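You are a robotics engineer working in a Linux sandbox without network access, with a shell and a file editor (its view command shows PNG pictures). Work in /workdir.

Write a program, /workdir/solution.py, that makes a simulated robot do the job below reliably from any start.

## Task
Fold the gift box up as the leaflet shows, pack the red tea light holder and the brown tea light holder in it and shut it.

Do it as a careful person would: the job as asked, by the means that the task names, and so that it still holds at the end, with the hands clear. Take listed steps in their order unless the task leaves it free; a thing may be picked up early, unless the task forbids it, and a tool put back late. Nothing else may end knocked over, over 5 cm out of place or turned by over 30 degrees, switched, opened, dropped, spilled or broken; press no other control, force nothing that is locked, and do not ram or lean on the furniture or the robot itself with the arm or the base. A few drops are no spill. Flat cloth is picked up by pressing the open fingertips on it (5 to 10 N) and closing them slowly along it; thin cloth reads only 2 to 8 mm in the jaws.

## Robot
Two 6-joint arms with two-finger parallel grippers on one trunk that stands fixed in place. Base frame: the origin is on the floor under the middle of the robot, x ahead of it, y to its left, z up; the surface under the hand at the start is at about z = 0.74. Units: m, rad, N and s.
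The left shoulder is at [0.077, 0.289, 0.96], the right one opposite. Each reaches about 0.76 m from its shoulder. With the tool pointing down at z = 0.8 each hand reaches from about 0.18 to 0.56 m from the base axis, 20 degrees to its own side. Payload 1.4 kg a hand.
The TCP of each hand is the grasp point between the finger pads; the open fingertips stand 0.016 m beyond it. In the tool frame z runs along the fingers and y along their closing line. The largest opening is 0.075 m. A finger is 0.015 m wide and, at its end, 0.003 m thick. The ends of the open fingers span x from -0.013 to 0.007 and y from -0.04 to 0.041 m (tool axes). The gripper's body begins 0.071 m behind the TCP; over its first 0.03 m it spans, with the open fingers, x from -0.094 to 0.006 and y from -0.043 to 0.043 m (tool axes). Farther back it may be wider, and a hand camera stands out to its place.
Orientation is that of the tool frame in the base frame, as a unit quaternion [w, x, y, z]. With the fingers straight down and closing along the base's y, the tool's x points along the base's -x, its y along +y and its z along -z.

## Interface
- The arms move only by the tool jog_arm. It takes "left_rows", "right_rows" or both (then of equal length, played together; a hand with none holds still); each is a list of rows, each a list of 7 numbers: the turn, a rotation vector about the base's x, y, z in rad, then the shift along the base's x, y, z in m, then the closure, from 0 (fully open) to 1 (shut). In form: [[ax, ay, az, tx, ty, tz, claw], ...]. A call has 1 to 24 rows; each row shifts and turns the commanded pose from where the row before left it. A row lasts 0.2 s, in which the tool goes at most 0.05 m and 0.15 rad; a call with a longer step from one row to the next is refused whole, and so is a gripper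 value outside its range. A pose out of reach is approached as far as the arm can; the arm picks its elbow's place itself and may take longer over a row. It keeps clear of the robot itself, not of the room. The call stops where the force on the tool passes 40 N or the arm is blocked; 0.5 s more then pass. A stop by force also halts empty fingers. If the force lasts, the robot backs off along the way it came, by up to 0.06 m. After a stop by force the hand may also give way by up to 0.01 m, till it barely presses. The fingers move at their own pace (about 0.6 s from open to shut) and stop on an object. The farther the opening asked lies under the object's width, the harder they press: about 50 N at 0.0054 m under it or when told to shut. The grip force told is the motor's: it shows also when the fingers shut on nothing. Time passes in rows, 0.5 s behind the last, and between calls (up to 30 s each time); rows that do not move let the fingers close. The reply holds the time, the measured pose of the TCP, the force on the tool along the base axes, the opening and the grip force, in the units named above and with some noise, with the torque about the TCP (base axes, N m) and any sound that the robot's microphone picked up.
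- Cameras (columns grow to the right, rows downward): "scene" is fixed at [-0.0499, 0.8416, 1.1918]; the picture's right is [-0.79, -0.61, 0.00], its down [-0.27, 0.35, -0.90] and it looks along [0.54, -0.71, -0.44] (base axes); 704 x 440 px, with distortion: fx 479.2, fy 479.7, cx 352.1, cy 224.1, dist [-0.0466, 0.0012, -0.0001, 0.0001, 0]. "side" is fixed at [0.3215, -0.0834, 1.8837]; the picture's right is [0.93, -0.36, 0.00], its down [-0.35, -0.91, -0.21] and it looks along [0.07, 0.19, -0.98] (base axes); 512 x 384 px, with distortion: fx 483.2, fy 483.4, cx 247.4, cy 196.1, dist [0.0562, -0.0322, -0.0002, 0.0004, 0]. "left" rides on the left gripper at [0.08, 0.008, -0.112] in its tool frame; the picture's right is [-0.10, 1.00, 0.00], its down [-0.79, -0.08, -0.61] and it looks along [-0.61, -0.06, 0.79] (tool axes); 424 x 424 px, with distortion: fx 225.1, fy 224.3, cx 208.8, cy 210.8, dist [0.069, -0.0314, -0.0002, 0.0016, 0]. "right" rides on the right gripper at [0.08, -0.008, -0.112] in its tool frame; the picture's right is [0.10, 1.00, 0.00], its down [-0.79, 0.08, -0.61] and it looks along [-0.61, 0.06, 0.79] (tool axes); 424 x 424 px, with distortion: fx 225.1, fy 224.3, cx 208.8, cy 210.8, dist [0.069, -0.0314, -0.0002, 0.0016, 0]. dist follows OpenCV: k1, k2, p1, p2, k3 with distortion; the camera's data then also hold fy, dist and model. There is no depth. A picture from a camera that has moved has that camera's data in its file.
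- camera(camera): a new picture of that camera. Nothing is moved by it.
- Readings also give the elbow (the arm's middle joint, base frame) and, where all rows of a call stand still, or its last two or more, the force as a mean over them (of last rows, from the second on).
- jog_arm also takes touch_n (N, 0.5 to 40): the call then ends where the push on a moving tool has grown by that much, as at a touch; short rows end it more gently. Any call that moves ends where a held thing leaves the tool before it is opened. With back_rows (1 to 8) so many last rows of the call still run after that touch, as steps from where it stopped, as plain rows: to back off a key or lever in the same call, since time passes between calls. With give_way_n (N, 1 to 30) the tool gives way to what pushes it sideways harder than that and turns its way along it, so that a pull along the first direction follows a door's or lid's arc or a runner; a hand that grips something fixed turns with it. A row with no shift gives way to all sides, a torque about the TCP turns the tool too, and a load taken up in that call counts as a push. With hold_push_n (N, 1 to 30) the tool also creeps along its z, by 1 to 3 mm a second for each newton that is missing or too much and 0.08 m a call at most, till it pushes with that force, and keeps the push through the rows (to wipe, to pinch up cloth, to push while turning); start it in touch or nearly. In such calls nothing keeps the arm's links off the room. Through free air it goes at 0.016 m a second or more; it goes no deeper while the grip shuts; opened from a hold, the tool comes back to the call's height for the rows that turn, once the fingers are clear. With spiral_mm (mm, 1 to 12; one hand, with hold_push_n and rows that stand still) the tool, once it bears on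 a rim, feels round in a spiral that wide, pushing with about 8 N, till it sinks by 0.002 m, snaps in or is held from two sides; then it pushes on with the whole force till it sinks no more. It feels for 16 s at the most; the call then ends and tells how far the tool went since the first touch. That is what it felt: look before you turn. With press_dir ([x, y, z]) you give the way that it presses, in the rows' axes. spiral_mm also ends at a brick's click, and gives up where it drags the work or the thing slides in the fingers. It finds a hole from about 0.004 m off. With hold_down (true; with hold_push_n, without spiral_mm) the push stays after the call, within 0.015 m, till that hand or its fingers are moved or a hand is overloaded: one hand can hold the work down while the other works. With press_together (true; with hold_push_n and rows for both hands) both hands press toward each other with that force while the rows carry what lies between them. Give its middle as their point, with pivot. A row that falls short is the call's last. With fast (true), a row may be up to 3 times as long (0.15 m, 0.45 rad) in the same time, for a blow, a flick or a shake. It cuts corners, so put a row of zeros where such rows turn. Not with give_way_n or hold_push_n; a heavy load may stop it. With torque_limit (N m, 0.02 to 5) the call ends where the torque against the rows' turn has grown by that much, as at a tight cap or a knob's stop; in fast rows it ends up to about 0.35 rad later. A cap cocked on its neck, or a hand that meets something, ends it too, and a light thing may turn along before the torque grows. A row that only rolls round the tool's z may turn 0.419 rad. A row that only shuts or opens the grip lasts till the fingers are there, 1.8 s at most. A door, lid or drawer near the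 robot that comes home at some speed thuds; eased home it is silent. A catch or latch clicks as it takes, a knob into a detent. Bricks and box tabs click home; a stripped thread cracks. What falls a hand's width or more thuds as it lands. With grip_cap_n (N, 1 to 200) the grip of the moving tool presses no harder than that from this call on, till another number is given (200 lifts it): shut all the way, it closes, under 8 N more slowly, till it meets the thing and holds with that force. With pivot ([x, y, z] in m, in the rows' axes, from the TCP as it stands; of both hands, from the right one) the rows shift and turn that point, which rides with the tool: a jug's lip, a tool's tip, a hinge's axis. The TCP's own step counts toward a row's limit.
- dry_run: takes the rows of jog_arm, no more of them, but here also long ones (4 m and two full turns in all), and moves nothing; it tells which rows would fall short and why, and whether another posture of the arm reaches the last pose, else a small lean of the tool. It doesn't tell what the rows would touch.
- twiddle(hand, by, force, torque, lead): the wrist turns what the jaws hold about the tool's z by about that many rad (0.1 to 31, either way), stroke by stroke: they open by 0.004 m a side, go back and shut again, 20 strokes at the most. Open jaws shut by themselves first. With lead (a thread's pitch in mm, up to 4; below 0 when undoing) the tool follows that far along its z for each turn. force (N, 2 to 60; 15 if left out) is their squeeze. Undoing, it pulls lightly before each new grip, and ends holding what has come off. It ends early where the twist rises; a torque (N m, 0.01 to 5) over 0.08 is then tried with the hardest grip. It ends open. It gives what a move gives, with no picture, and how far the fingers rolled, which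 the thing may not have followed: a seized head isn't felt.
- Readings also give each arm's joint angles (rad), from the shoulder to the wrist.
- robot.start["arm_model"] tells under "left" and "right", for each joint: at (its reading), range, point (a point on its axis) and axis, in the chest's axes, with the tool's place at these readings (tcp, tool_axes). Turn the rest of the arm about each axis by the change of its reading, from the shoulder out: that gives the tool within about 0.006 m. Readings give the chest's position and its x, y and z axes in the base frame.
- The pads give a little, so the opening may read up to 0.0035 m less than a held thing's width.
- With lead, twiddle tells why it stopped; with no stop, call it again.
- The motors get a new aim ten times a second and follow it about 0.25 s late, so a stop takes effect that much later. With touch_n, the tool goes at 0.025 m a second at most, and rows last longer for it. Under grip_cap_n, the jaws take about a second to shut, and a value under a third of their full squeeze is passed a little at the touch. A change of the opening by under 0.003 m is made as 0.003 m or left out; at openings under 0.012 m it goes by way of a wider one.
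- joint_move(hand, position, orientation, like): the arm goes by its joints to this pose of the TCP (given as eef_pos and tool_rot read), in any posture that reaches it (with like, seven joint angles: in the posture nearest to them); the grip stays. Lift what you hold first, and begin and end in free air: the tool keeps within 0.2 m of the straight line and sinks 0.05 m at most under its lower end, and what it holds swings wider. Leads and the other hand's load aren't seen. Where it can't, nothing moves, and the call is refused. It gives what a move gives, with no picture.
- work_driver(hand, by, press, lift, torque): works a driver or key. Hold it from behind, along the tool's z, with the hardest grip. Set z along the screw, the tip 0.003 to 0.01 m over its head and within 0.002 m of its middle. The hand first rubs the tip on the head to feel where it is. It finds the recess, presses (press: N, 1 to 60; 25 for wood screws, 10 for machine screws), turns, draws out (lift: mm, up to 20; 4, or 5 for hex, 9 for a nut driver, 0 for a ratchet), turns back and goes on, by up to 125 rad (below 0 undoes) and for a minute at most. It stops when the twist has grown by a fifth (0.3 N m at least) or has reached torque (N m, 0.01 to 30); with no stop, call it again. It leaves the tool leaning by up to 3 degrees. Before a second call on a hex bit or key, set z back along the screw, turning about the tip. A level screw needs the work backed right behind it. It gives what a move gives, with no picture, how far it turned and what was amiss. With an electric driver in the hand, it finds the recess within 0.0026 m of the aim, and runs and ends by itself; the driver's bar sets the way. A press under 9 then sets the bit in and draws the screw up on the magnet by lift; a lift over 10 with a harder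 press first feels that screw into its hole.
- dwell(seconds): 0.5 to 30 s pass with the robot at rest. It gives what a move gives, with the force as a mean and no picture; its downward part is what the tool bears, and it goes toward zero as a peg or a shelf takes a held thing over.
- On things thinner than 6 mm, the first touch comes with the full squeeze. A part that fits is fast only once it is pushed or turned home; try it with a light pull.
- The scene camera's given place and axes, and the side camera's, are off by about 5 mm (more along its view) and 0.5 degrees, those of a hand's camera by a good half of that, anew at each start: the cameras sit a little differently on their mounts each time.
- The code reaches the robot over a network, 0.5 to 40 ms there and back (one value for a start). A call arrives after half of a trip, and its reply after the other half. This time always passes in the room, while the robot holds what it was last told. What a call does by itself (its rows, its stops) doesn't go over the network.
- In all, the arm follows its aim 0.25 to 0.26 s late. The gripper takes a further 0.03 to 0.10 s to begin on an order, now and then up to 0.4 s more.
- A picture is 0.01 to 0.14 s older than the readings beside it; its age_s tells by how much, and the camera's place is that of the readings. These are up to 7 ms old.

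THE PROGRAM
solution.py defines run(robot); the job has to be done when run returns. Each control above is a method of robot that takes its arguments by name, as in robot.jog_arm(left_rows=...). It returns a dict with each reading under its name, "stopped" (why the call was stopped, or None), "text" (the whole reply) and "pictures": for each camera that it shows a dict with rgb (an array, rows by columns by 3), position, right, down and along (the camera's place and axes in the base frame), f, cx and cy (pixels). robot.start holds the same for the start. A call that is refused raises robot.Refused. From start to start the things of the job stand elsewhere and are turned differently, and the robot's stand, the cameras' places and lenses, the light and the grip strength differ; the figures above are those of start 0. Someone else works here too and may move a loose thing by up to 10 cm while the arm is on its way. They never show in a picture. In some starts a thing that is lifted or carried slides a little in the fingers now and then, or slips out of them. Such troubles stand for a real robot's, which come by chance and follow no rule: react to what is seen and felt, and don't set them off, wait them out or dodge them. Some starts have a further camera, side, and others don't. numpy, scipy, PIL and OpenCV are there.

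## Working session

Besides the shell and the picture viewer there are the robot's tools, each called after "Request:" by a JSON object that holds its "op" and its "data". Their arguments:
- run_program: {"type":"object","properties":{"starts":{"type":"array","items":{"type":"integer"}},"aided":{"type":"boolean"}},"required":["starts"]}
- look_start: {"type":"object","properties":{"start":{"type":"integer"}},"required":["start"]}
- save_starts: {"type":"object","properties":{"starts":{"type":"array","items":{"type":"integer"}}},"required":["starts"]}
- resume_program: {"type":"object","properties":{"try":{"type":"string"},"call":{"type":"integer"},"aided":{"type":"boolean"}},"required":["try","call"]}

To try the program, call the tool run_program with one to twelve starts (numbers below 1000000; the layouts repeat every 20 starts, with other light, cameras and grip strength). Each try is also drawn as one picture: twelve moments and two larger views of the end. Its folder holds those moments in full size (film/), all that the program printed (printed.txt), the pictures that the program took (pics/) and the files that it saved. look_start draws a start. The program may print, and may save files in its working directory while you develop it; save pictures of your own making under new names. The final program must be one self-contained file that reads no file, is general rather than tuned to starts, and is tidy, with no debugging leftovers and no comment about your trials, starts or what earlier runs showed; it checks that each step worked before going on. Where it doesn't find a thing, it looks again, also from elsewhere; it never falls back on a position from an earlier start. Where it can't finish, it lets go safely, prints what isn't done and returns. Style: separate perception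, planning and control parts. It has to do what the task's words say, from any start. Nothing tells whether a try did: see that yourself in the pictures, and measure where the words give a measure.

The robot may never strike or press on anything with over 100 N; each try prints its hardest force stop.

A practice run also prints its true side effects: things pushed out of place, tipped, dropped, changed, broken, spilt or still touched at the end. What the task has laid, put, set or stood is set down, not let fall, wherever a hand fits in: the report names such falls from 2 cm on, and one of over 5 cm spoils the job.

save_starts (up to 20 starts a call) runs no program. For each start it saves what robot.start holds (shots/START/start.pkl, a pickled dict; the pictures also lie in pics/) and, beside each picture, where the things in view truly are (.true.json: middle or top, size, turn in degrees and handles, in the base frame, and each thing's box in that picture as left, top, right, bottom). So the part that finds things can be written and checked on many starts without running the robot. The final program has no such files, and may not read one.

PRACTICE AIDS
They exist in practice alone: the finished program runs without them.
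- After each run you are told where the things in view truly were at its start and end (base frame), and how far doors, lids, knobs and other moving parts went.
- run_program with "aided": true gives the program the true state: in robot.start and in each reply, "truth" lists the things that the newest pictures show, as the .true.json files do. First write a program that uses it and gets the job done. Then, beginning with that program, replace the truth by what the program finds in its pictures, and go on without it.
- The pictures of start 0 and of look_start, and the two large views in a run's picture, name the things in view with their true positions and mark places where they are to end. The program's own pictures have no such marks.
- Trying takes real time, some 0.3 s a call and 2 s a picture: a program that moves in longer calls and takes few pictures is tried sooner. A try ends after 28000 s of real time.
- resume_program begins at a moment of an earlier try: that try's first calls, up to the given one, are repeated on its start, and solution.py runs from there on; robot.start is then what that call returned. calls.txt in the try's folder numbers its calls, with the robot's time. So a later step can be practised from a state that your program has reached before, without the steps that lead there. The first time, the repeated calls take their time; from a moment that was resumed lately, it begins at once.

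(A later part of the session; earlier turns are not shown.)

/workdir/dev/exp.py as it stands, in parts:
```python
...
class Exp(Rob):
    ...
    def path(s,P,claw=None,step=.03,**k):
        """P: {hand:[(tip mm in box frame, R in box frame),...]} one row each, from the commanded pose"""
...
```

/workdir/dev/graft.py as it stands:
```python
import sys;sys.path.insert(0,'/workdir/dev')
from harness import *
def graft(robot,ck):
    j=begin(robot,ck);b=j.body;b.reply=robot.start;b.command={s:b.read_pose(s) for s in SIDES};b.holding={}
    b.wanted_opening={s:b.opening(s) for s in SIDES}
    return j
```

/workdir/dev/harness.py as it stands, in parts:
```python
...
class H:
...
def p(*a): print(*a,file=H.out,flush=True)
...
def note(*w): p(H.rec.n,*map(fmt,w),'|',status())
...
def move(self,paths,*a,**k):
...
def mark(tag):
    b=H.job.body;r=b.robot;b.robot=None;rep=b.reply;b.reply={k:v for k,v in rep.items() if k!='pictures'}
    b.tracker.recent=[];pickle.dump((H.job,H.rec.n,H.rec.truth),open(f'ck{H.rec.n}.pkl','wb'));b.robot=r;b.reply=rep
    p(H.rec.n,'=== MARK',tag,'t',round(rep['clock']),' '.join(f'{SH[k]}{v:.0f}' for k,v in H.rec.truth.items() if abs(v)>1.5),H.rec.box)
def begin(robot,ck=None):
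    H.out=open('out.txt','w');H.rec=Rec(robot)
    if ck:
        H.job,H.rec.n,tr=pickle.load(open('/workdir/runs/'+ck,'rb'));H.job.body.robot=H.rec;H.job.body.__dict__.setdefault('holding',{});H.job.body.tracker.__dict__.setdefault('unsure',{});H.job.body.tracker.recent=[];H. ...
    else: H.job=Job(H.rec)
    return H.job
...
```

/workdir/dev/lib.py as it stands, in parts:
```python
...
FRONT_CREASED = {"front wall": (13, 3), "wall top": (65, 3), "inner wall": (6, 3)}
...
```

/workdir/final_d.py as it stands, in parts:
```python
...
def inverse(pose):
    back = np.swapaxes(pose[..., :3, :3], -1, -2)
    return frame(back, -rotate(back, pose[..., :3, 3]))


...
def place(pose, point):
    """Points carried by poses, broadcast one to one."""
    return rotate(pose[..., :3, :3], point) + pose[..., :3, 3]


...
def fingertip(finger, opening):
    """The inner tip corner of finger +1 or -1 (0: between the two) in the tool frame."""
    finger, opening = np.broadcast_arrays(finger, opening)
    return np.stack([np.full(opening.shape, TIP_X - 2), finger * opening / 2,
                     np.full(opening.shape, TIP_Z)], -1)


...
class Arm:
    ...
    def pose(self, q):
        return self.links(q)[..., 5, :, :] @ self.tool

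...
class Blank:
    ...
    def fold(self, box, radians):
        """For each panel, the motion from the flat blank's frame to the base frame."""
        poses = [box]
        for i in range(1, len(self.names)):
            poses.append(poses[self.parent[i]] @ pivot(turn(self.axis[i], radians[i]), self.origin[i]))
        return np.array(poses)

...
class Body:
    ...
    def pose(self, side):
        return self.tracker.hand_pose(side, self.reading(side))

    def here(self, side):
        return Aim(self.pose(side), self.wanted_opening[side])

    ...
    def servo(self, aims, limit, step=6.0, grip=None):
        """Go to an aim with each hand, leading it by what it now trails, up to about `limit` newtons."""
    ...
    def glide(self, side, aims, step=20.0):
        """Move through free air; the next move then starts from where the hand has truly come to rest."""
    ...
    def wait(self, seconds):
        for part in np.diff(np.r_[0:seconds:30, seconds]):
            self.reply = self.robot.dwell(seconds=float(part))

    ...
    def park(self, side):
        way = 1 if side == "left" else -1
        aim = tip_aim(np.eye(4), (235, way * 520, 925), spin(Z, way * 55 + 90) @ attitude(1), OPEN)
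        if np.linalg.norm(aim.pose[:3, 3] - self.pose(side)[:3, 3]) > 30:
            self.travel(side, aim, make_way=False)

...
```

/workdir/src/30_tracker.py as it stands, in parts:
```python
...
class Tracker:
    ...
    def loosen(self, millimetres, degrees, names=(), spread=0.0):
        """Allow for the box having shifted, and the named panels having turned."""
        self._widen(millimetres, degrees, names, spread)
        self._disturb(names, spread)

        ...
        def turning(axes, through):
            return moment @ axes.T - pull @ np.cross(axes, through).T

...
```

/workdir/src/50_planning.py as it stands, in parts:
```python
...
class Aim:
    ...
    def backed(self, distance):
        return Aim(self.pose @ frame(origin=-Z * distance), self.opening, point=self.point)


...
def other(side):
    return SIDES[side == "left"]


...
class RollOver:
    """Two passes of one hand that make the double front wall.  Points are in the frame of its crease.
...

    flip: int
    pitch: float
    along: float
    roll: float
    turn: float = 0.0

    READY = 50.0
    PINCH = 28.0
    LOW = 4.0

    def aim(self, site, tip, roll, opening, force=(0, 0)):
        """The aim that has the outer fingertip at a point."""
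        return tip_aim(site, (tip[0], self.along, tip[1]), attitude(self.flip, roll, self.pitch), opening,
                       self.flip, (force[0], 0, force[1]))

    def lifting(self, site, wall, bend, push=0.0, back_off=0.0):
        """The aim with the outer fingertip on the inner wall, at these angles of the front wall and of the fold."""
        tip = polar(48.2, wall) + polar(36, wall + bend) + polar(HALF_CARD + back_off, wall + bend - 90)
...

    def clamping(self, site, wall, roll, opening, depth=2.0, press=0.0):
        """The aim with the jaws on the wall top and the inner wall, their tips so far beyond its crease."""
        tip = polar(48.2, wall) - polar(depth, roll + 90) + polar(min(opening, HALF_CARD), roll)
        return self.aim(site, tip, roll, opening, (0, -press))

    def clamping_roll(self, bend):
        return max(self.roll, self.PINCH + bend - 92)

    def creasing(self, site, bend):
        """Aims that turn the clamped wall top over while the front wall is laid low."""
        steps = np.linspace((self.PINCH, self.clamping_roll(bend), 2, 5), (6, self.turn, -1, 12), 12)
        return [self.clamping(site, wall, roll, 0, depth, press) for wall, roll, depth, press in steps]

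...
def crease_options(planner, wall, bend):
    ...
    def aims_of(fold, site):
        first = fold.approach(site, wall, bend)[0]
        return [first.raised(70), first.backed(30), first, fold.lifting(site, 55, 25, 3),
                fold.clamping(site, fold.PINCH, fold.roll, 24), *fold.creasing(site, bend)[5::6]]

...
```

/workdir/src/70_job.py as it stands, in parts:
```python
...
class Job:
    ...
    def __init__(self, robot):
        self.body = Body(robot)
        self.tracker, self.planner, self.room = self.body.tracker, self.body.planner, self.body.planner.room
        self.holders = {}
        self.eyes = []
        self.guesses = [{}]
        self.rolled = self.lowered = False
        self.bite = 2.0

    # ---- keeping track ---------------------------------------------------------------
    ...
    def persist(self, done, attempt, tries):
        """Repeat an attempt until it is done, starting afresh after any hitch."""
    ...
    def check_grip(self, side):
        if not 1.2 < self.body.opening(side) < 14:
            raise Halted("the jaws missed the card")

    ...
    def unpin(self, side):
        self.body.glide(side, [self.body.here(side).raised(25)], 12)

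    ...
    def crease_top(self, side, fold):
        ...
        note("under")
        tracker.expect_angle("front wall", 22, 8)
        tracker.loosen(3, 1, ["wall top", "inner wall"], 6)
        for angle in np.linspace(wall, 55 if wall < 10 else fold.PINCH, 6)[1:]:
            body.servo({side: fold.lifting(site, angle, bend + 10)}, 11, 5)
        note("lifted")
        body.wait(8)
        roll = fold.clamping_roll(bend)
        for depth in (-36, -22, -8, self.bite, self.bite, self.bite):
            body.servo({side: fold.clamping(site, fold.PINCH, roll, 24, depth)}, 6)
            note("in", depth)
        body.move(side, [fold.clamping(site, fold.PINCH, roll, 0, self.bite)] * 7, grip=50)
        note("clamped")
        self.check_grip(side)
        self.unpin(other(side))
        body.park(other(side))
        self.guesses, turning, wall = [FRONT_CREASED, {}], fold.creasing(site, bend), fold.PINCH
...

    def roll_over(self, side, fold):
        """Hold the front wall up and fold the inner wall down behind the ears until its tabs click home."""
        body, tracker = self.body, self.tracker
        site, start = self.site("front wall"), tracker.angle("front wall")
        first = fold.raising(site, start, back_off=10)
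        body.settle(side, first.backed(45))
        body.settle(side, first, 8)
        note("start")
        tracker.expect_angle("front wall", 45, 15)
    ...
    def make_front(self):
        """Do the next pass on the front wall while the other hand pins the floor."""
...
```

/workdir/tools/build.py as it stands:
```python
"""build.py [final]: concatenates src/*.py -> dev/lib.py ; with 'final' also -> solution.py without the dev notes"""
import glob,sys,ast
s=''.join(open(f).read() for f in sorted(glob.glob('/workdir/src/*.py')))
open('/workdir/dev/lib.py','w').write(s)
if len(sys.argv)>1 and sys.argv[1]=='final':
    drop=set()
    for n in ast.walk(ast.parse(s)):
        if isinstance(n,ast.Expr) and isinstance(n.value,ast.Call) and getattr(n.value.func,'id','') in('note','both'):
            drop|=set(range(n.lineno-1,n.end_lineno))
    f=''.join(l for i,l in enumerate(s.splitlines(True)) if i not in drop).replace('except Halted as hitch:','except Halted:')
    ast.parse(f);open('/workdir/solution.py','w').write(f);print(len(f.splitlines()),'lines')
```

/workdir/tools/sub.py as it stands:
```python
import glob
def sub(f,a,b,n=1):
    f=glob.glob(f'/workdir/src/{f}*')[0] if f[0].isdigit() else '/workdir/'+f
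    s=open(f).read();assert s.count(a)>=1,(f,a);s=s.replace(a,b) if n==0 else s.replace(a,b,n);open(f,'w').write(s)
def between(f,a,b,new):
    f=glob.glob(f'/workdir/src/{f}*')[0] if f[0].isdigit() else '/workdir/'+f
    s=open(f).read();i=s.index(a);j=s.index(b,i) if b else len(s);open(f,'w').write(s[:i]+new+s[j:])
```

```bash
cd /workdir && python3 tools/build.py && PYTHONPATH=tools python3 - <<'E'
from sub import *
sub('dev/harness.py',"H.job.__dict__.setdefault('rolled',False);","H.job.__dict__.setdefault('rolled',False);H.job.__dict__.setdefault('bite',2.);H.job.body.tracker.__dict__.setdefault('ceilings',{});")
E
cat solution.py
```

```text
import sys;sys.path.insert(0,'/workdir/dev')
from graft import *
@guarded
def run(robot):
    j=graft(robot,'114_start160/ck324.pkl');T=j.tracker
    T.expect_angle("front wall", 22, 8);T.loosen(3, 1, ["wall top", "inner wall"], 6)
    j.guesses=[FRONT_CREASED,{}];T.loosen(6,2,["wall top"],20)
    j.find_box()
    try: j.persist(j.front_locked,j.make_front,3)
    except Unfinished as e: p(e)
    mark('R')
```

Request:
{"op": "resume_program", "data": {"try": "113_start160", "call": 365, "aided": true}}

```text
start 160: the program ran to its end; ended at 1229 s after 64 calls; force stops 0; side effects: none; picture: runs/117_start160/film.png
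truly, at the start (base frame, m): gift box middle [0.386, 0.145, 0.741], turned 23.0 degrees; tea light holder middle [0.436, -0.12, 0.749], turned 142.0 degrees; gift box inside top [0.385, 0.147, 0.743], turned 23.0 degrees; tea light holder middle [0.593, -0.068, 0.749], turned -109.0 degrees; gift box left side middle [0.284, 0.101, 0.741], turned to 0.0 degrees (shut 90.0, open 0.0); gift box left back ear middle [0.243, 0.198, 0.741], turned to 0.0 degrees (shut 90.0, open 0.0); gift box back wall middle [0.344, 0.242, 0.741], turned to -0.0 degrees (shut 90.0, open 0.0); gift box left front ear middle [0.326, 0.003, 0.741], turned to -0.0 degrees (shut 90.0, open 0.0); gift box front wall middle [0.427, 0.048, 0.741], turned to -0.0 degrees (shut 90.0, open 0.0); mill collar middle [0.355, -0.338, 0.748], turned -90.0 degrees; gift box wall top middle [0.438, 0.023, 0.741], turned to -0.0 degrees (shut 90.0, open 0.0); gift box right side middle [0.487, 0.189, 0.741], turned to 0.0 degrees (shut 90.0, open 0.0); gift box inner wall middle [0.449, -0.002, 0.741], turned to 0.0 degrees (shut 90.0, open 0.0); gift box left lid wing middle [0.211, 0.298, 0.741], turned to 0.0 degrees (shut 90.0, open 0.0); gift box lid middle [0.304, 0.335, 0.741], turned to -0.0 degrees (shut 90.0, open 0.0); gift box right back ear middle [0.445, 0.285, 0.741], turned to 0.0 degrees (shut 90.0, open 0.0)
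truly, at the end (base frame, m): gift box middle [0.361, 0.122, 0.741], turned 0.0 degrees; tea light holder middle [0.436, -0.12, 0.749], turned 142.0 degrees; gift box inside top [0.361, 0.124, 0.743], turned 0.0 degrees; tea light holder middle [0.593, -0.068, 0.749], turned -109.0 degrees; gift box inner wall middle [0.361, -0.001, 0.807], turned to 6.3 degrees (shut 90.0, open 0.0); gift box wall top middle [0.361, 0.009, 0.782], turned to 10.0 degrees (shut 90.0, open 0.0); gift box front wall middle [0.361, 0.026, 0.761], turned to 52.0 degrees (shut 90.0, open 0.0); gift box left front ear middle [0.299, 0.041, 0.769], turned to 82.8 degrees (shut 90.0, open 0.0); gift box right front ear middle [0.421, 0.04, 0.769], turned to 83.3 degrees (shut 90.0, open 0.0); gift box left side middle [0.271, 0.122, 0.765], turned to 81.9 degrees (shut 90.0, open 0.0); gift box right side middle [0.45, 0.122, 0.766], turned to 83.3 degrees (shut 90.0, open 0.0); gift box left back ear middle [0.298, 0.202, 0.769], turned to 87.4 degrees (shut 90.0, open 0.0); gift box right back ear middle [0.424, 0.201, 0.768], turned to 88.1 degrees (shut 90.0, open 0.0); gift box back wall middle [0.361, 0.228, 0.742], turned to 0.1 degrees (shut 90.0, open 0.0); maple band middle [0.325, -0.243, 0.746], turned -90.0 degrees; mill head middle [0.435, -0.243, 0.759], turned -90.0 degrees
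truly, parts that move: gift box left side turns from 90 (shut) to 0 (open) degrees: 0 at the start, 0 to 83.4 on the way, 81.9 at the end; gift box left back ear turns from 90 (shut) to 0 (open) degrees: 0 at the start, 0 to 87.5 on the way, 87.4 at the end; gift box back wall turns from 90 (shut) to 0 (open) degrees: -0 at the start, -0 to 0.1 on the way, 0.1 at the end; gift box left front ear turns from 90 (shut) to 0 (open) degrees: -0 at the start, -0 to 88.1 on the way, 82.8 at the end; gift box front wall turns from 90 (shut) to 0 (open) degrees: -0 at the start, -0 to 82.1 on the way, 52 at the end; gift box wall top turns from 90 (shut) to 0 (open) degrees: -0 at the start, -0 to 13 on the way, 10 at the end; gift box right side turns from 90 (shut) to 0 (open) degrees: 0 at the start, 0 to 84.6 on the way, 83.3 at the end; gift box inner wall turns from 90 (shut) to 0 (open) degrees: 0 at the start, 0 to 9 on the way, 6.3 at the end
```

```bash
cd /workdir && cut -c1-170 runs/117_start160/out.txt | head -70
```

```text
326   look l q0.84/0.99 j[-17   0   0] F=13(52) T=65(12) LF=81~(83) err [-15   0   0]
326   look l q0.89/0.99 j[-17   0   0] F=43~(52) T=-1~(12) I=14~(9) LF=82(83) err [-15   1   0]
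326 plan right 0.6 RollOver(flip=-1, pitch=-24, along=-1, roll=-42, turn=34) [-31.   20.    1.5] | l [-31.1  53.1 235. ] F[0 0 0] f2 w74 g0 | L83 LB88 LF83 F52 T12 R85 I9
329   look l q0.76/0.98 j[0 0 0] F=27~(52) T=55~(12) I=4~(9) err [-15   1   0]
334   look r q0.51/0.78 j[0 0 0] F=27~(52) T=55~(12) I=4~(9) err [-15   1   0]
334 HITCH the box was not recognised | r [   2.  -140.3  133.6] F[0 0 0] f5 w30 g0 | L83 LB88 LF83 F52 T12 R85 I9 RB88 RF83
341   look l q0.74/0.97 j[0 0 0] F=38~(52) T=-3~(12) I=2~(9) err [-14   1   0]
341 plan right 0.6 RollOver(flip=-1, pitch=-24, along=-1, roll=-42, turn=34) [-31.   20.    1.5] | l [-14.   49.4 232.6] F[0 0 0] f4 w75 g0 | L83 LB88 LF83 F52 T12 R85 I9
343   look l q0.73/0.94 j[0 1 1] F=53~(52) T=58~(12) I=2~(9) err [-15   0   0]
348   look r q0.69/0.87 j[-1  2  0] F=56(52) T=56~(12) I=-1~(9) err [-15   0   0]
351 start | r [  -1.4 -114.1   80.4] F[0 0 0] f1 w30 g0 | L83 LB88 LF83 F57 T12 R84 I9 RB88 RF84
353 under | r [   1.  -101.1   76.2] F[ 0  1 -2] f4 w30 g0 | L83 LB88 LF85 F66 T13 R84 I9 RB88 RF86
358 lifted | r [  -0.2 -122.6   61.3] F[-1 -2  1] f1 w30 g0 | L82 LB88 LF83 F52 T12 R84 I9 RB88 RF83
360 in -36 | r [  -1.6 -133.7   60.5] F[0 0 0] f2 w24 g0 | L82 LB87 LF83 F52 T12 R84 I9 RB88 RF83
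361 in -22 | r [  -0.2 -131.5   43.2] F[0 0 0] f2 w24 g0 | L82 LB87 LF83 F52 T12 R84 I9 RB88 RF83
362 in -8 | r [   0.4 -125.1   32.4] F[ 0  0 -1] f1 w24 g0 | L82 LB87 LF83 F52 T12 R84 I9 RB88 RF83
363 in 2.0 | r [   0.8 -123.    22.4] F[ 0 -1 -1] f3 w24 g0 | L82 LB87 LF83 F45 T12 R84 I9 RB88 RF83
364 in 2.0 | r [   1.5 -123.5   21.9] F[ 0 -1 -1] f6 w24 g1 | L82 LB87 LF83 F45 T12 R84 I9 RB88 RF83
365 in 2.0 | r [   0.7 -122.3   21.9] F[-1 -1 -1] f3 w24 g0 | L82 LB87 LF83 F45 T12 R84 I9 RB88 RF83
366 clamped | r [  2.7 -92.4  37.9] F[ 2 -3 -3] f5 w3 g50 | L82 LB87 LF86 F70 T7 R83 RB88 RF86
370 part | r [  3.1 -84.   40.2] F[  4  -3 -13] f17 w2 g50 | L82 LB87 LF88 F82 T7 R83 RB88 RF88
371 back | r [  5.  -97.2  38.5] F[ 1 -3 -1] f4 w2 g50 | L82 LB87 LF86 F71 T6 R83 RB88 RF86
374   look l q0.86/0.98 j[-1  5 -1] F=12(52) T=4~(10) err [-15   0   0]
374   look l q0.91/0.99 j[-1  4 -1] F=38~(52) T=35~(10) I=-4(6) err [-14   1   0]
374 plan right 0.6 RollOver(flip=-1, pitch=-24, along=-1, roll=-42, turn=34) [-31.   20.    1.5] | l [-13.5  53.1 229.9] F[0 0 0] f5 w75 g0 | L82 LB87 LF83 F52 T10 R83 I6
376   look l q0.71/0.96 j[0 0 1] F=31~(52) T=73~(10) I=-4(6) err [-14   0   0]
381   look r q0.30/0.85 j[0 0 0] F=31~(52) T=73~(10) I=-4(6) err [-14   0   0]
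381 HITCH the box was not recognised | r [  -1.1 -140.   136.1] F[0 0 0] f2 w30 g0 | L82 LB87 LF83 F52 T10 R83 I6 RB88 RF83
388   look l q0.95/0.99 j[ 0 -2 -2] F=43~(52) T=30~(10) I=-4(6) err [-14   2   0]
3 attempts have failed
388 === MARK R t 1229 L82 LB87 LF83 F52 T10 R83 I6 RB88 RF83 (361, 122, 0, 0.0, 0)
wall 54 MB 179 clock 1229.0 n 388
```

```bash
cd /workdir && cat > solution.py <<'E'
import sys;sys.path.insert(0,'/workdir/dev')
from graft import *
@guarded
def run(robot):
    j=begin(robot,'114_start160/ck324.pkl');T=j.tracker
    j.bite=4.5
    try: j.persist(j.front_locked,j.make_front,5)
    except Unfinished as e: p(e)
    mark('R')
E
```

```text
(no output)
```

Request:
{"op": "resume_program", "data": {"try": "114_start160", "call": 324, "aided": true}}

```text
start 160: the program ran to its end; ended at 1291 s after 193 calls; force stops 0; side effects: none; picture: runs/118_start160/film.png
truly, at the start (base frame, m): gift box middle [0.386, 0.145, 0.741], turned 23.0 degrees; tea light holder middle [0.436, -0.12, 0.749], turned 142.0 degrees; gift box inside top [0.385, 0.147, 0.743], turned 23.0 degrees; tea light holder middle [0.593, -0.068, 0.749], turned -109.0 degrees; gift box left side middle [0.284, 0.101, 0.741], turned to 0.0 degrees (shut 90.0, open 0.0); gift box left back ear middle [0.243, 0.198, 0.741], turned to 0.0 degrees (shut 90.0, open 0.0); gift box back wall middle [0.344, 0.242, 0.741], turned to -0.0 degrees (shut 90.0, open 0.0); gift box left front ear middle [0.326, 0.003, 0.741], turned to -0.0 degrees (shut 90.0, open 0.0); gift box front wall middle [0.427, 0.048, 0.741], turned to -0.0 degrees (shut 90.0, open 0.0); mill collar middle [0.355, -0.338, 0.748], turned -90.0 degrees; gift box wall top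 middle [0.438, 0.023, 0.741], turned to -0.0 degrees (shut 90.0, open 0.0); gift box right side middle [0.487, 0.189, 0.741], turned to 0.0 degrees (shut 90.0, open 0.0); gift box inner wall middle [0.449, -0.002, 0.741], turned to 0.0 degrees (shut 90.0, open 0.0); gift box left lid wing middle [0.211, 0.298, 0.741], turned to 0.0 degrees (shut 90.0, open 0.0); gift box lid middle [0.304, 0.335, 0.741], turned to -0.0 degrees (shut 90.0, open 0.0); gift box right back ear middle [0.445, 0.285, 0.741], turned to 0.0 degrees (shut 90.0, open 0.0)
truly, at the end (base frame, m): gift box middle [0.379, 0.144, 0.742], turned 30.0 degrees; tea light holder middle [0.436, -0.12, 0.749], turned 142.0 degrees; gift box inside top [0.378, 0.145, 0.743], turned 30.0 degrees; tea light holder middle [0.593, -0.068, 0.749], turned -109.0 degrees; gift box inner wall middle [0.447, 0.028, 0.799], turned to 8.0 degrees (shut 90.0, open 0.0); gift box wall top middle [0.44, 0.041, 0.777], turned to 4.1 degrees (shut 90.0, open 0.0); gift box front wall middle [0.43, 0.058, 0.758], turned to 43.5 degrees (shut 90.0, open 0.0); gift box left front ear middle [0.369, 0.042, 0.768], turned to 82.7 degrees (shut 90.0, open 0.0); gift box right front ear middle [0.474, 0.104, 0.769], turned to 82.6 degrees (shut 90.0, open 0.0); gift box left side middle [0.303, 0.098, 0.766], turned to 83.9 degrees (shut 90.0, open 0.0); gift box right side middle [0.457, 0.189, 0.765], turned to 81.9 degrees (shut 90.0, open 0.0); gift box right back ear middle [0.394, 0.244, 0.769], turned to 87.9 degrees (shut 90.0, open 0.0); gift box left back ear middle [0.285, 0.181, 0.768], turned to 87.2 degrees (shut 90.0, open 0.0); mill head middle [0.435, -0.243, 0.759], turned -90.0 degrees; gift box back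 wall middle [0.326, 0.235, 0.742], turned to -0.0 degrees (shut 90.0, open 0.0); maple band middle [0.325, -0.243, 0.746], turned -90.0 degrees
truly, parts that move: gift box left side turns from 90 (shut) to 0 (open) degrees: 0 at the start, 0 to 144.4 on the way, 83.9 at the end; gift box left back ear turns from 90 (shut) to 0 (open) degrees: 0 at the start, -23.2 to 146.7 on the way, 87.2 at the end; gift box back wall turns from 90 (shut) to 0 (open) degrees: -0 at the start, -1 to 1.6 on the way, -0 at the end; gift box left front ear turns from 90 (shut) to 0 (open) degrees: -0 at the start, -23.2 to 138.9 on the way, 82.7 at the end; gift box front wall turns from 90 (shut) to 0 (open) degrees: -0 at the start, -0.1 to 91.9 on the way, 43.5 at the end; gift box wall top turns from 90 (shut) to 0 (open) degrees: -0 at the start, -0 to 17.6 on the way, 4.1 at the end; gift box right side turns from 90 (shut) to 0 (open) degrees: 0 at the start, 0 to 146.7 on the way, 81.9 at the end; gift box inner wall turns from 90 (shut) to 0 (open) degrees: 0 at the start, 0 to 33.3 on the way, 8 at the end
```

```bash
cd /workdir && cut -c1-150 runs/118_start160/out.txt | grep -v "raised\| fold \|in -" | head -70
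```

```text
324 plan right 0.5 RollOver(flip=-1, pitch=-12, along=-13, roll=-42, turn=28) [-31.   20.    1.5] | l [ 52.4  88.1 147.6] F[0 0 0] f8 w75 g0 | L87 LB8
326   look l q0.89/0.99 j[1 1 0] T=11(1) I=0(11) LF=85~(83) err [-15   1   0]
332   look r q0.81/0.98 j[0 2 0] T=11(1) I=0(11) LF=84(83) err [-14   1   0]
337 start | r [ -12.1 -194.8    3.9] F[0 0 0] f4 w30 g0 | L87 LB88 LF83 R88 I11 RB88 RF83
339 under | r [ -12.7 -172.6    2.7] F[0 0 0] f4 w30 g0 | L87 LB88 LF83 T2 R88 I11 RB88 RF83
344 lifted | r [ -13.3 -117.    76.6] F[-1  0  2] f3 w30 g1 | L85 LB88 LF84 F52 T10 R86 I22 RB88 RF84
349 in 4.5 | r [ -12.2 -122.2   18.1] F[0 0 1] f2 w24 g0 | L85 LB88 LF83 F28 T4 R86 I14 RB88 RF83
350 in 4.5 | r [ -12.4 -121.4   18. ] F[-1 -1  2] f3 w24 g0 | L85 LB88 LF83 F28 T4 R86 I14 RB88 RF83
351 in 4.5 | r [ -11.7 -121.9   17.9] F[-1 -2  3] f0 w24 g0 | L85 LB88 LF83 F28 T4 R86 I14 RB88 RF83
352 clamped | r [ -11.1 -112.6   28. ] F[ 1 -1  0] f3 w2 g50 | L85 LB88 LF83 F41 T6 R86 I3 RB88 RF83
356 part | r [ -11.4 -103.1   35.5] F[  3   1 -15] f13 w3 g50 | L84 LB88 LF84 F55 T13 R85 I2 RB88 RF84
357 turned | r [-10.5 -79.6  43.9] F[  4  -4 -26] f25 w3 g50 | L83 LB88 LF106 F92 T16 R84 RB88 RF108
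359 back | r [ -8.8 -91.3  41.9] F[ 2 -2 -7] f10 w2 g50 | L83 LB88 LF87 F76 T8 R84 RB88 RF87
362   look l q0.84/0.98 j[ 4  1 -1] F=14(54) T=65(6) I=6(12) err [-15   0   0]
362   look l q0.95/0.99 j[ 4  1 -2] F=48~(54) T=15~(6) I=10(12) err [-15   0   0]
362 plan right 0.6 RollOver(flip=-1, pitch=-12, along=-13, roll=-42, turn=34) [-31.   20.    1.5] | l [-10.5  52.1 231.9] F[0 0 0] f5 w75 g0 | L83 LB8
365   look l q0.69/0.97 j[ 0 -1  2] F=29~(52) T=16~(6) err [-15   0   0]
370   look r q0.59/0.94 j[ 2 -1 -1] F=46~(52) T=3(6) err [-15   0   0]
375 start | r [ -11.7 -149.2   54.7] F[0 0 0] f1 w30 g0 | L83 LB88 LF83 F53 T6 R84 I12 RB88 RF83
377 under | r [ -15.3 -140.5   59.8] F[0 0 2] f1 w30 g0 | L82 LB88 LF83 F60 T6 R83 I12 RB88 RF84
382 lifted | r [ -12.8 -148.4   49.7] F[0 0 0] f1 w30 g0 | L82 LB88 LF83 F53 T6 R83 I12 RB88 RF83
387 in 4.5 | r [ -12.6 -111.8   34. ] F[ 2  4 -7] f9 w24 g2 | L82 LB88 LF87 F76 T5 R82 I12 RB88 RF87
388 in 4.5 | r [ -12.3 -110.    34.5] F[  3   5 -11] f13 w24 g2 | L82 LB88 LF87 F78 T5 R82 I12 RB88 RF87
389 in 4.5 | r [ -11.  -134.9    1.1] F[ 1  0 -2] f1 w24 g0 | L82 LB88 LF83 F52 T5 R82 I12 RB88 RF83
390 clamped | r [ -17.8 -122.6   15.4] F[ 0 -2  2] f2 w0 g38 | L82 LB88 LF83 F52 T5 R82 I12 RB88 RF83
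390 HITCH the jaws missed the card | r [ -17.8 -122.6   15.4] F[ 0 -2  2] f2 w0 g38 | L82 LB88 LF83 F52 T5 R82 I12 RB88 RF83
398   look l q0.94/0.99 j[ -3 -27  -2] F=56~(56) T=-2~(5) I=15~(12) R=78(82) err [-14   0   0]
398 plan right 0.5 RollOver(flip=-1, pitch=-12, along=-13, roll=-42, turn=28) [-31.   20.    1.5] | l [-14.   22.8 232.9] F[0 0 0] f7 w75 g0 | L82 LB8
400   look l q0.85/0.98 j[ 1 -3  2] F=52~(52) T=6~(5) I=10~(12) R=78(82) err [-14   1   0]
406   look r q0.70/0.96 j[ 0 -1  1] F=52~(52) T=-3~(5) I=15(12) R=78(82) err [-14   2   0]
411 start | r [ -14.  -139.4   66.5] F[0 0 0] f11 w30 g2 | L82 LB87 LF83 F50 T14 R82 I28 RB88 RF83
413 under | r [ -12.4 -132.8   66.1] F[ 0 -1  1] f10 w30 g2 | L82 LB87 LF83 F50 T18 R82 I33 RB88 RF83
418 lifted | r [ -13.3 -148.9   48.9] F[-3 -2  9] f2 w29 g0 | L81 LB87 LF83 F54 T6 R82 I14 RB88 RF83
423 in 4.5 | r [ -11.1 -110.    34.2] F[-2  0  3] f8 w24 g1 | L81 LB87 LF88 F82 T6 R82 I14 RB88 RF88
424 in 4.5 | r [  -7.6 -118.    17.2] F[-3 -2  5] f3 w24 g0 | L81 LB87 LF85 F69 T6 R82 I14 RB88 RF85
425 in 4.5 | r [ -17.2 -132.2    4.4] F[-4 -5 10] f2 w24 g0 | L81 LB87 LF83 F52 T6 R82 I14 RB88 RF83
426 clamped | r [  -7.9 -133.3   -1. ] F[-3 -4 10] f3 w0 g39 | L81 LB87 LF83 F52 T6 R82 I14 RB88 RF83
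426 HITCH the jaws missed the card | r [  -7.9 -133.3   -1. ] F[-3 -4 10] f3 w0 g39 | L81 LB87 LF83 F52 T6 R82 I14 RB88 RF83
434   look l q0.87/0.98 j[ 0 -7 -1] F=15~(54) T=-4~(6) I=-3~(14) err [-15   1   0]
434 slide left Pinch(name='near side', flip=-1, pitch=0, along=0) [366. 164.] 30.0 0.6 | l [-15.4  43.2 234.5] F[0 0 0] f4 w75 g0 | L81 LB87 LF83 F54 
438   look l q0.95/0.99 j[ 1 -1  0] F=53~(53) T=-3~(6) I=20~(14) err [-14   1   0]
445   look l q0.79/0.97 j[2 2 2] F=51~(52) T=-5~(6) I=20~(14) L=79(86) err [-9  2  0]
445 plan right 0.7 RollOver(flip=-1, pitch=-24, along=-1, roll=-42, turn=40) [ 4.  20.   1.5] | l [-15.2 -20.4 131.6] F[0 0 0] f4 w74 g0 | L86 LB87 LF
447   look l q0.88/0.98 j[ 3 -4 -2] F=52(52) T=-3~(6) I=22(14) L=80(86) err [-12   2   1]
452   look r q0.77/0.71 j[ 3 -1  0] T=-2(6) I=23(14) L=80(86) err [-13   2   1]
458 start | r [   0.6 -140.2   67.2] F[0 0 0] f2 w30 g0 | L86 LB87 LF84 F51 T6 R82 I14 RB88 RF82
460 under | r [  -1.  -127.1   69.7] F[0 0 1] f2 w30 g0 | L86 LB87 LF84 F51 T6 R82 I14 RB88 RF82
465 lifted | r [   2.1 -144.3   54. ] F[0 0 0] f2 w30 g0 | L86 LB87 LF84 F50 T6 R82 I14 RB88 RF82
470 in 4.5 | r [   0.4 -123.6   19. ] F[0 0 0] f1 w24 g0 | L86 LB87 LF83 F41 T5 R82 I13 RB88 RF82
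471 in 4.5 | r [  -1.  -122.5   16.3] F[-1 -1  0] f3 w24 g0 | L86 LB87 LF83 F41 T5 R82 I13 RB88 RF82
472 in 4.5 | r [  -0.9 -123.3   17.1] F[0 0 0] f9 w24 g0 | L86 LB87 LF83 F41 T5 R82 I13 RB88 RF82
473 clamped | r [  -0.2 -112.3   28.2] F[ 0 -1  0] f4 w2 g50 | L86 LB87 LF83 F43 T3 R82 I2 RB88 RF82
477 part | r [   1.8 -101.3   37.4] F[  4  -2 -16] f16 w3 g50 | L85 LB87 LF85 F63 T8 R82 RB88 RF84
478 back | r [  -0.6 -119.8   28.9] F[ 0 -1 -1] f2 w2 g50 | L85 LB87 LF83 F44 T4 R82 RB88 RF83
481   look l q0.75/0.96 j[4 8 0] F=15(43) T=66(4) err [-15   1   0]
481   look l q0.93/0.98 j[ 4  8 -1] F=41~(43) T=-4~(4) I=18~(8) err [-15   1   0]
481 plan right 0.8 RollOver(flip=-1, pitch=-24, along=-1, roll=-42, turn=40) [-31.   20.    1.5] | l [ 16.9  61.  233.9] F[0 0 0] f3 w75 g0 | L85 LB87
483   look l q0.83/0.99 j[-1  1  2] F=40~(43) T=9~(4) I=14~(8) err [-15   1   0]
490   look r q0.77/0.94 j[-2  0 -1] F=43~(43) T=0~(4) I=10(8) err [-15   1   0]
494 start | r [   0.5 -154.4   50. ] F[0 0 0] f5 w30 g0 | L85 LB87 LF83 F43 T4 R82 I8 RB88 RF83
496 under | r [  -1.1 -143.8   57.1] F[0 0 0] f5 w30 g0 | L85 LB87 LF83 F43 T4 R82 I8 RB88 RF83
501 lifted | r [  -1.  -148.1   48.1] F[0 0 1] f5 w30 g0 | L85 LB87 LF83 F44 T4 R82 I8 RB88 RF83
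506 in 2.5 | r [  -2.2 -122.9   18.7] F[ 1  1 -1] f1 w24 g0 | L85 LB87 LF83 F44 T4 R82 I8 RB88 RF83
507 in 2.5 | r [  -0.4 -123.3   16.9] F[0 0 0] f1 w24 g0 | L85 LB87 LF83 F44 T4 R82 I8 RB88 RF83
508 in 2.5 | r [   0.1 -124.    17.6] F[0 0 1] f3 w24 g0 | L85 LB87 LF83 F44 T4 R82 I8 RB88 RF83
509 clamped | r [  -0.5 -114.3   28.2] F[ 0 -1  0] f5 w2 g50 | L85 LB87 LF83 F42 T4 R82 I2 RB88 RF83
513 part | r [   0.9 -103.8   36.5] F[  5  -1 -17] f13 w3 g50 | L84 LB87 LF84 F58 T14 R82 RB88 RF83
514 back | r [  -2.4 -122.6   29. ] F[ 1  0 -1] f2 w2 g50 | L84 LB87 LF83 F43 T4 R82 RB88 RF83
517   look l q0.73/0.96 j[ 4 10 -1] F=14(44) T=66(4) err [-15   0   0]
517   look l q0.90/0.98 j[ 4  9 -1] F=41~(44) T=5~(4) I=8~(8) err [-15   1   0]
```

```bash
cd /workdir && PYTHONPATH=tools python3 - <<'E'
from sub import *
sub('70',"""        self.bite = 2.0
""","")
sub('50',"""    PINCH = 28.0
""","""    PINCH = 28.0
    BITE = 2.0
""")
sub('50',"roll, opening, depth=2.0, press=0.0):","roll, opening, depth, press=0.0):")
sub('50',"fold.clamping(site, fold.PINCH, fold.roll, 24), *fold","fold.clamping(site, fold.PINCH, fold.roll, 24, fold.BITE), *fold")
sub('50',"self.clamping_roll(bend), 2, 5)","self.clamping_roll(bend), self.BITE, 5)")
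between('70',"""        for depth in (-36, -22, -8, self.bite""","""    def roll_over(""","""        for depth in (-36, -22, -8, fold.BITE, fold.BITE, fold.BITE):
            body.servo({side: fold.clamping(site, fold.PINCH, roll, 24, depth)}, 6)
            note("in", depth)
        body.move(side, [fold.clamping(site, fold.PINCH, roll, 0, fold.BITE)] * 7, grip=50)
        note("clamped")
        self.check_grip(side)
        self.unpin(other(side))
        body.park(other(side))
        self.guesses, turning = [FRONT_CREASED, {}], fold.creasing(site, bend)
        tracker.loosen(6, 2, ["wall top"], 20)
        for _ in range(3):
            clamped = body.here(side)
            body.move(side, turning[:5], 12, slips=2)
            note("part")
            if place(inverse(site) @ body.pose(side), fingertip(0, 0.0))[2] < 31:
                break
            self.shorten_bite(side, clamped)
        body.move(side, turning[5:], 12, slips=2)
        note("turned")
        body.wait(30)
        free = fold.clamping(site, 20, 0, 30, -2)
        body.move(side, [fold.clamping(site, 20, 0, 0, -2)], 12)
        note("back")
        body.glide(side, [free, free, free, free.backed(70)], 12)

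    def shorten_bite(self, side, clamped):
        \"\"\"Grip anew a little farther out: jaws that reach onto the front wall merely stand it up.\"\"\"
        body = self.body
        body.glide(side, [clamped], 12)
        loose = replace(body.here(side), opening=14).backed(2.5)
        body.move(side, [loose.backed(-2.5)] * 3)
        note("loose")
        for _ in range(3):
            body.servo({side: loose}, 6)
            note("out")
        body.move(side, [replace(body.here(side), opening=0)] * 6, grip=50)
        note("clamped")
        self.check_grip(side)

""")
sub('dev/harness.py',"H.job.__dict__.setdefault('bite',2.);","")
E
python3 tools/build.py; grep -n "^class Aim" -A28 src/50_planning.py; cat > dev/bite.py <<'E'
import sys;sys.path.insert(0,'/workdir/dev')
from graft import *
@guarded
def run(robot):
    j=begin(robot,'114_start160/ck324.pkl');T=j.tracker
    RollOver.BITE=4.5
    j.make_front()
    mark('R')
E
cp dev/bite.py solution.py
```

```text
8:class Aim:
9-    """A pose of a hand, its opening, and the force that it exerts at a point of the tool."""
10-
11-    pose: np.ndarray
12-    opening: float
13-    force: np.ndarray = field(default_factory=lambda: np.zeros(3))
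14-    point: np.ndarray = field(default_factory=lambda: fingertip(0, 0.0))
15-
16-    def moved(self, motion):
17-        return Aim(motion @ self.pose, self.opening, rotate(motion[:3, :3], self.force), self.point)
18-
19-    def raised(self, height):
20-        return Aim(frame(origin=Z * height) @ self.pose, self.opening, point=self.point)
21-
22-    def backed(self, distance):
23-        return Aim(self.pose @ frame(origin=-Z * distance), self.opening, point=self.point)
24-
25-
26-def attitude(flip, roll=0.0, pitch=0.0):
27-    """Fingers down and closing along x, finger `flip` towards +x.
28-
29-    Roll lifts that finger by turning about y; pitch leans the hand about its closing line.
30-    """
31-    return spin(-Y, roll) @ np.c_[flip * Y, flip * X, -Z] @ spin(Y, pitch)
32-
33-
34-def tip_aim(site, at, rotation, opening, finger=0, force=(0, 0, 0), squeeze=0.0):
35-    """The aim that puts a fingertip at a point; point, rotation and force are in the site's frame."""
36-    point = fingertip(finger, opening)
```

Request:
{"op": "resume_program", "data": {"try": "114_start160", "call": 324, "aided": true}}

```text
start 160: the program ran to its end; ended at 1030 s after 45 calls; force stops 0; side effects: none; picture: runs/119_start160/film.png
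truly, at the start (base frame, m): gift box middle [0.386, 0.145, 0.741], turned 23.0 degrees; tea light holder middle [0.436, -0.12, 0.749], turned 142.0 degrees; gift box inside top [0.385, 0.147, 0.743], turned 23.0 degrees; tea light holder middle [0.593, -0.068, 0.749], turned -109.0 degrees; gift box left side middle [0.284, 0.101, 0.741], turned to 0.0 degrees (shut 90.0, open 0.0); gift box left back ear middle [0.243, 0.198, 0.741], turned to 0.0 degrees (shut 90.0, open 0.0); gift box back wall middle [0.344, 0.242, 0.741], turned to -0.0 degrees (shut 90.0, open 0.0); gift box left front ear middle [0.326, 0.003, 0.741], turned to -0.0 degrees (shut 90.0, open 0.0); gift box front wall middle [0.427, 0.048, 0.741], turned to -0.0 degrees (shut 90.0, open 0.0); mill collar middle [0.355, -0.338, 0.748], turned -90.0 degrees; gift box wall top middle [0.438, 0.023, 0.741], turned to -0.0 degrees (shut 90.0, open 0.0); gift box right side middle [0.487, 0.189, 0.741], turned to 0.0 degrees (shut 90.0, open 0.0); gift box inner wall middle [0.449, -0.002, 0.741], turned to 0.0 degrees (shut 90.0, open 0.0); gift box left lid wing middle [0.211, 0.298, 0.741], turned to 0.0 degrees (shut 90.0, open 0.0); gift box lid middle [0.304, 0.335, 0.741], turned to -0.0 degrees (shut 90.0, open 0.0); gift box right back ear middle [0.445, 0.285, 0.741], turned to 0.0 degrees (shut 90.0, open 0.0)
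truly, at the end (base frame, m): gift box middle [0.341, 0.128, 0.742], turned 0.0 degrees; tea light holder middle [0.436, -0.12, 0.749], turned 142.0 degrees; gift box inside top [0.341, 0.129, 0.743], turned 0.0 degrees; tea light holder middle [0.593, -0.068, 0.749], turned -109.0 degrees; gift box inner wall middle [0.342, -0.004, 0.781], turned to 10.3 degrees (shut 90.0, open 0.0); gift box left front ear middle [0.282, 0.045, 0.768], turned to 82.5 degrees (shut 90.0, open 0.0); gift box wall top middle [0.342, -0.002, 0.754], turned to 64.4 degrees (shut 90.0, open 0.0); gift box front wall middle [0.342, 0.022, 0.746], turned to 11.3 degrees (shut 90.0, open 0.0); gift box right front ear middle [0.402, 0.046, 0.768], turned to 82.5 degrees (shut 90.0, open 0.0); gift box left side middle [0.252, 0.127, 0.766], turned to 84.3 degrees (shut 90.0, open 0.0); gift box right side middle [0.43, 0.128, 0.766], turned to 84.8 degrees (shut 90.0, open 0.0); gift box left back ear middle [0.279, 0.207, 0.768], turned to 87.4 degrees (shut 90.0, open 0.0); gift box right back ear middle [0.403, 0.207, 0.768], turned to 88.1 degrees (shut 90.0, open 0.0); gift box back wall middle [0.341, 0.233, 0.741], turned to -0.0 degrees (shut 90.0, open 0.0); maple band middle [0.325, -0.243, 0.746], turned -90.0 degrees; mill head middle [0.435, -0.243, 0.759], turned -90.0 degrees
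truly, parts that move: gift box left side turns from 90 (shut) to 0 (open) degrees: 0 at the start, 0 to 86.6 on the way, 84.3 at the end; gift box left back ear turns from 90 (shut) to 0 (open) degrees: 0 at the start, 0 to 87.7 on the way, 87.4 at the end; gift box back wall turns from 90 (shut) to 0 (open) degrees: -0 at the start, -1.2 to 0.7 on the way, -0 at the end; gift box left front ear turns from 90 (shut) to 0 (open) degrees: -0 at the start, -0 to 84.2 on the way, 82.5 at the end; gift box front wall turns from 90 (shut) to 0 (open) degrees: -0 at the start, -0 to 57.7 on the way, 11.3 at the end; gift box wall top turns from 90 (shut) to 0 (open) degrees: -0 at the start, -0 to 109.6 on the way, 64.4 at the end; gift box right side turns from 90 (shut) to 0 (open) degrees: 0 at the start, 0 to 88.1 on the way, 84.8 at the end; gift box inner wall turns from 90 (shut) to 0 (open) degrees: 0 at the start, 0 to 22.6 on the way, 10.3 at the end
```

```bash
cd /workdir && cut -c1-150 runs/119_start160/out.txt | grep -v "raised\| fold \|in -" | tail -n +7 | head -50
```

```text
349 in 4.5 | r [ -14.  -122.3   18.1] F[0 0 1] f3 w24 g1 | L85 LB88 LF83 F28 T4 R86 I14 RB88 RF83
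350 in 4.5 | r [ -13.8 -122.7   18.1] F[0 0 0] f2 w24 g0 | L85 LB88 LF83 F28 T4 R86 I14 RB88 RF83
351 in 4.5 | r [ -13.  -121.9   17.8] F[0 0 1] f2 w24 g0 | L85 LB88 LF83 F28 T4 R86 I14 RB88 RF83
352 clamped | r [ -11.8 -111.8   27.9] F[ 1 -2  1] f4 w2 g50 | L85 LB88 LF83 F42 T5 R86 I3 RB88 RF83
356 part | r [ -11.2 -101.6   35.5] F[  3   1 -16] f15 w3 g50 | L84 LB88 LF84 F58 T10 R85 I2 RB88 RF84
358 loose | r [ -10.2 -108.2   29.1] F[ 0  1 -1] f0 w14 g0 | L84 LB88 LF83 F32 T4 R85 I9 RB88 RF83
359 out | r [ -10.6 -109.3   28.4] F[ 0  0 -1] f2 w14 g0 | L84 LB88 LF83 F31 T4 R85 I9 RB88 RF83
360 out | r [ -12.6 -110.1   28.6] F[0 0 0] f3 w14 g0 | L84 LB88 LF83 F31 T4 R85 I9 RB88 RF83
361 out | r [ -11.4 -109.9   29.3] F[0 0 0] f2 w14 g0 | L84 LB88 LF83 F31 T4 R85 I9 RB88 RF83
362 clamped | r [ -10.6 -110.9   29.7] F[ 0  1 -1] f2 w2 g50 | L84 LB88 LF83 F38 T7 R85 I3 RB88 RF83
363 part | r [ -12.5 -117.5   18.6] F[  1  -1 -10] f7 w3 g50 | L84 LB88 LF82 F22 T49 R85 I2 RB88 RF82
364 turned | r [ -13.4 -123.5    3.2] F[  1   0 -10] f17 w2 g50 | L84 LB88 LF82 T110 R85 I6 RB88 RF82
366 back | r [ -13.1 -129.    14.1] F[-1 -1  3] f6 w2 g50 | L84 LB87 LF82 F11 T74 R85 I6 RB88 RF82
369   look l q0.94/0.99 j[1 0 0] I=6(10) err [-14  -2   0]
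369   look l q0.86/0.98 j[2 1 0] F=9~(11) T=6~(64) I=-3~(10) err [-14  -2   0]
369 === MARK R t 1030 L84 LB87 LF82 F11 T64 R85 I10 RB88 RF82 (341, 128, 1, 0.0, 0)
wall 47 MB 169 clock 1030.3 n 369
```

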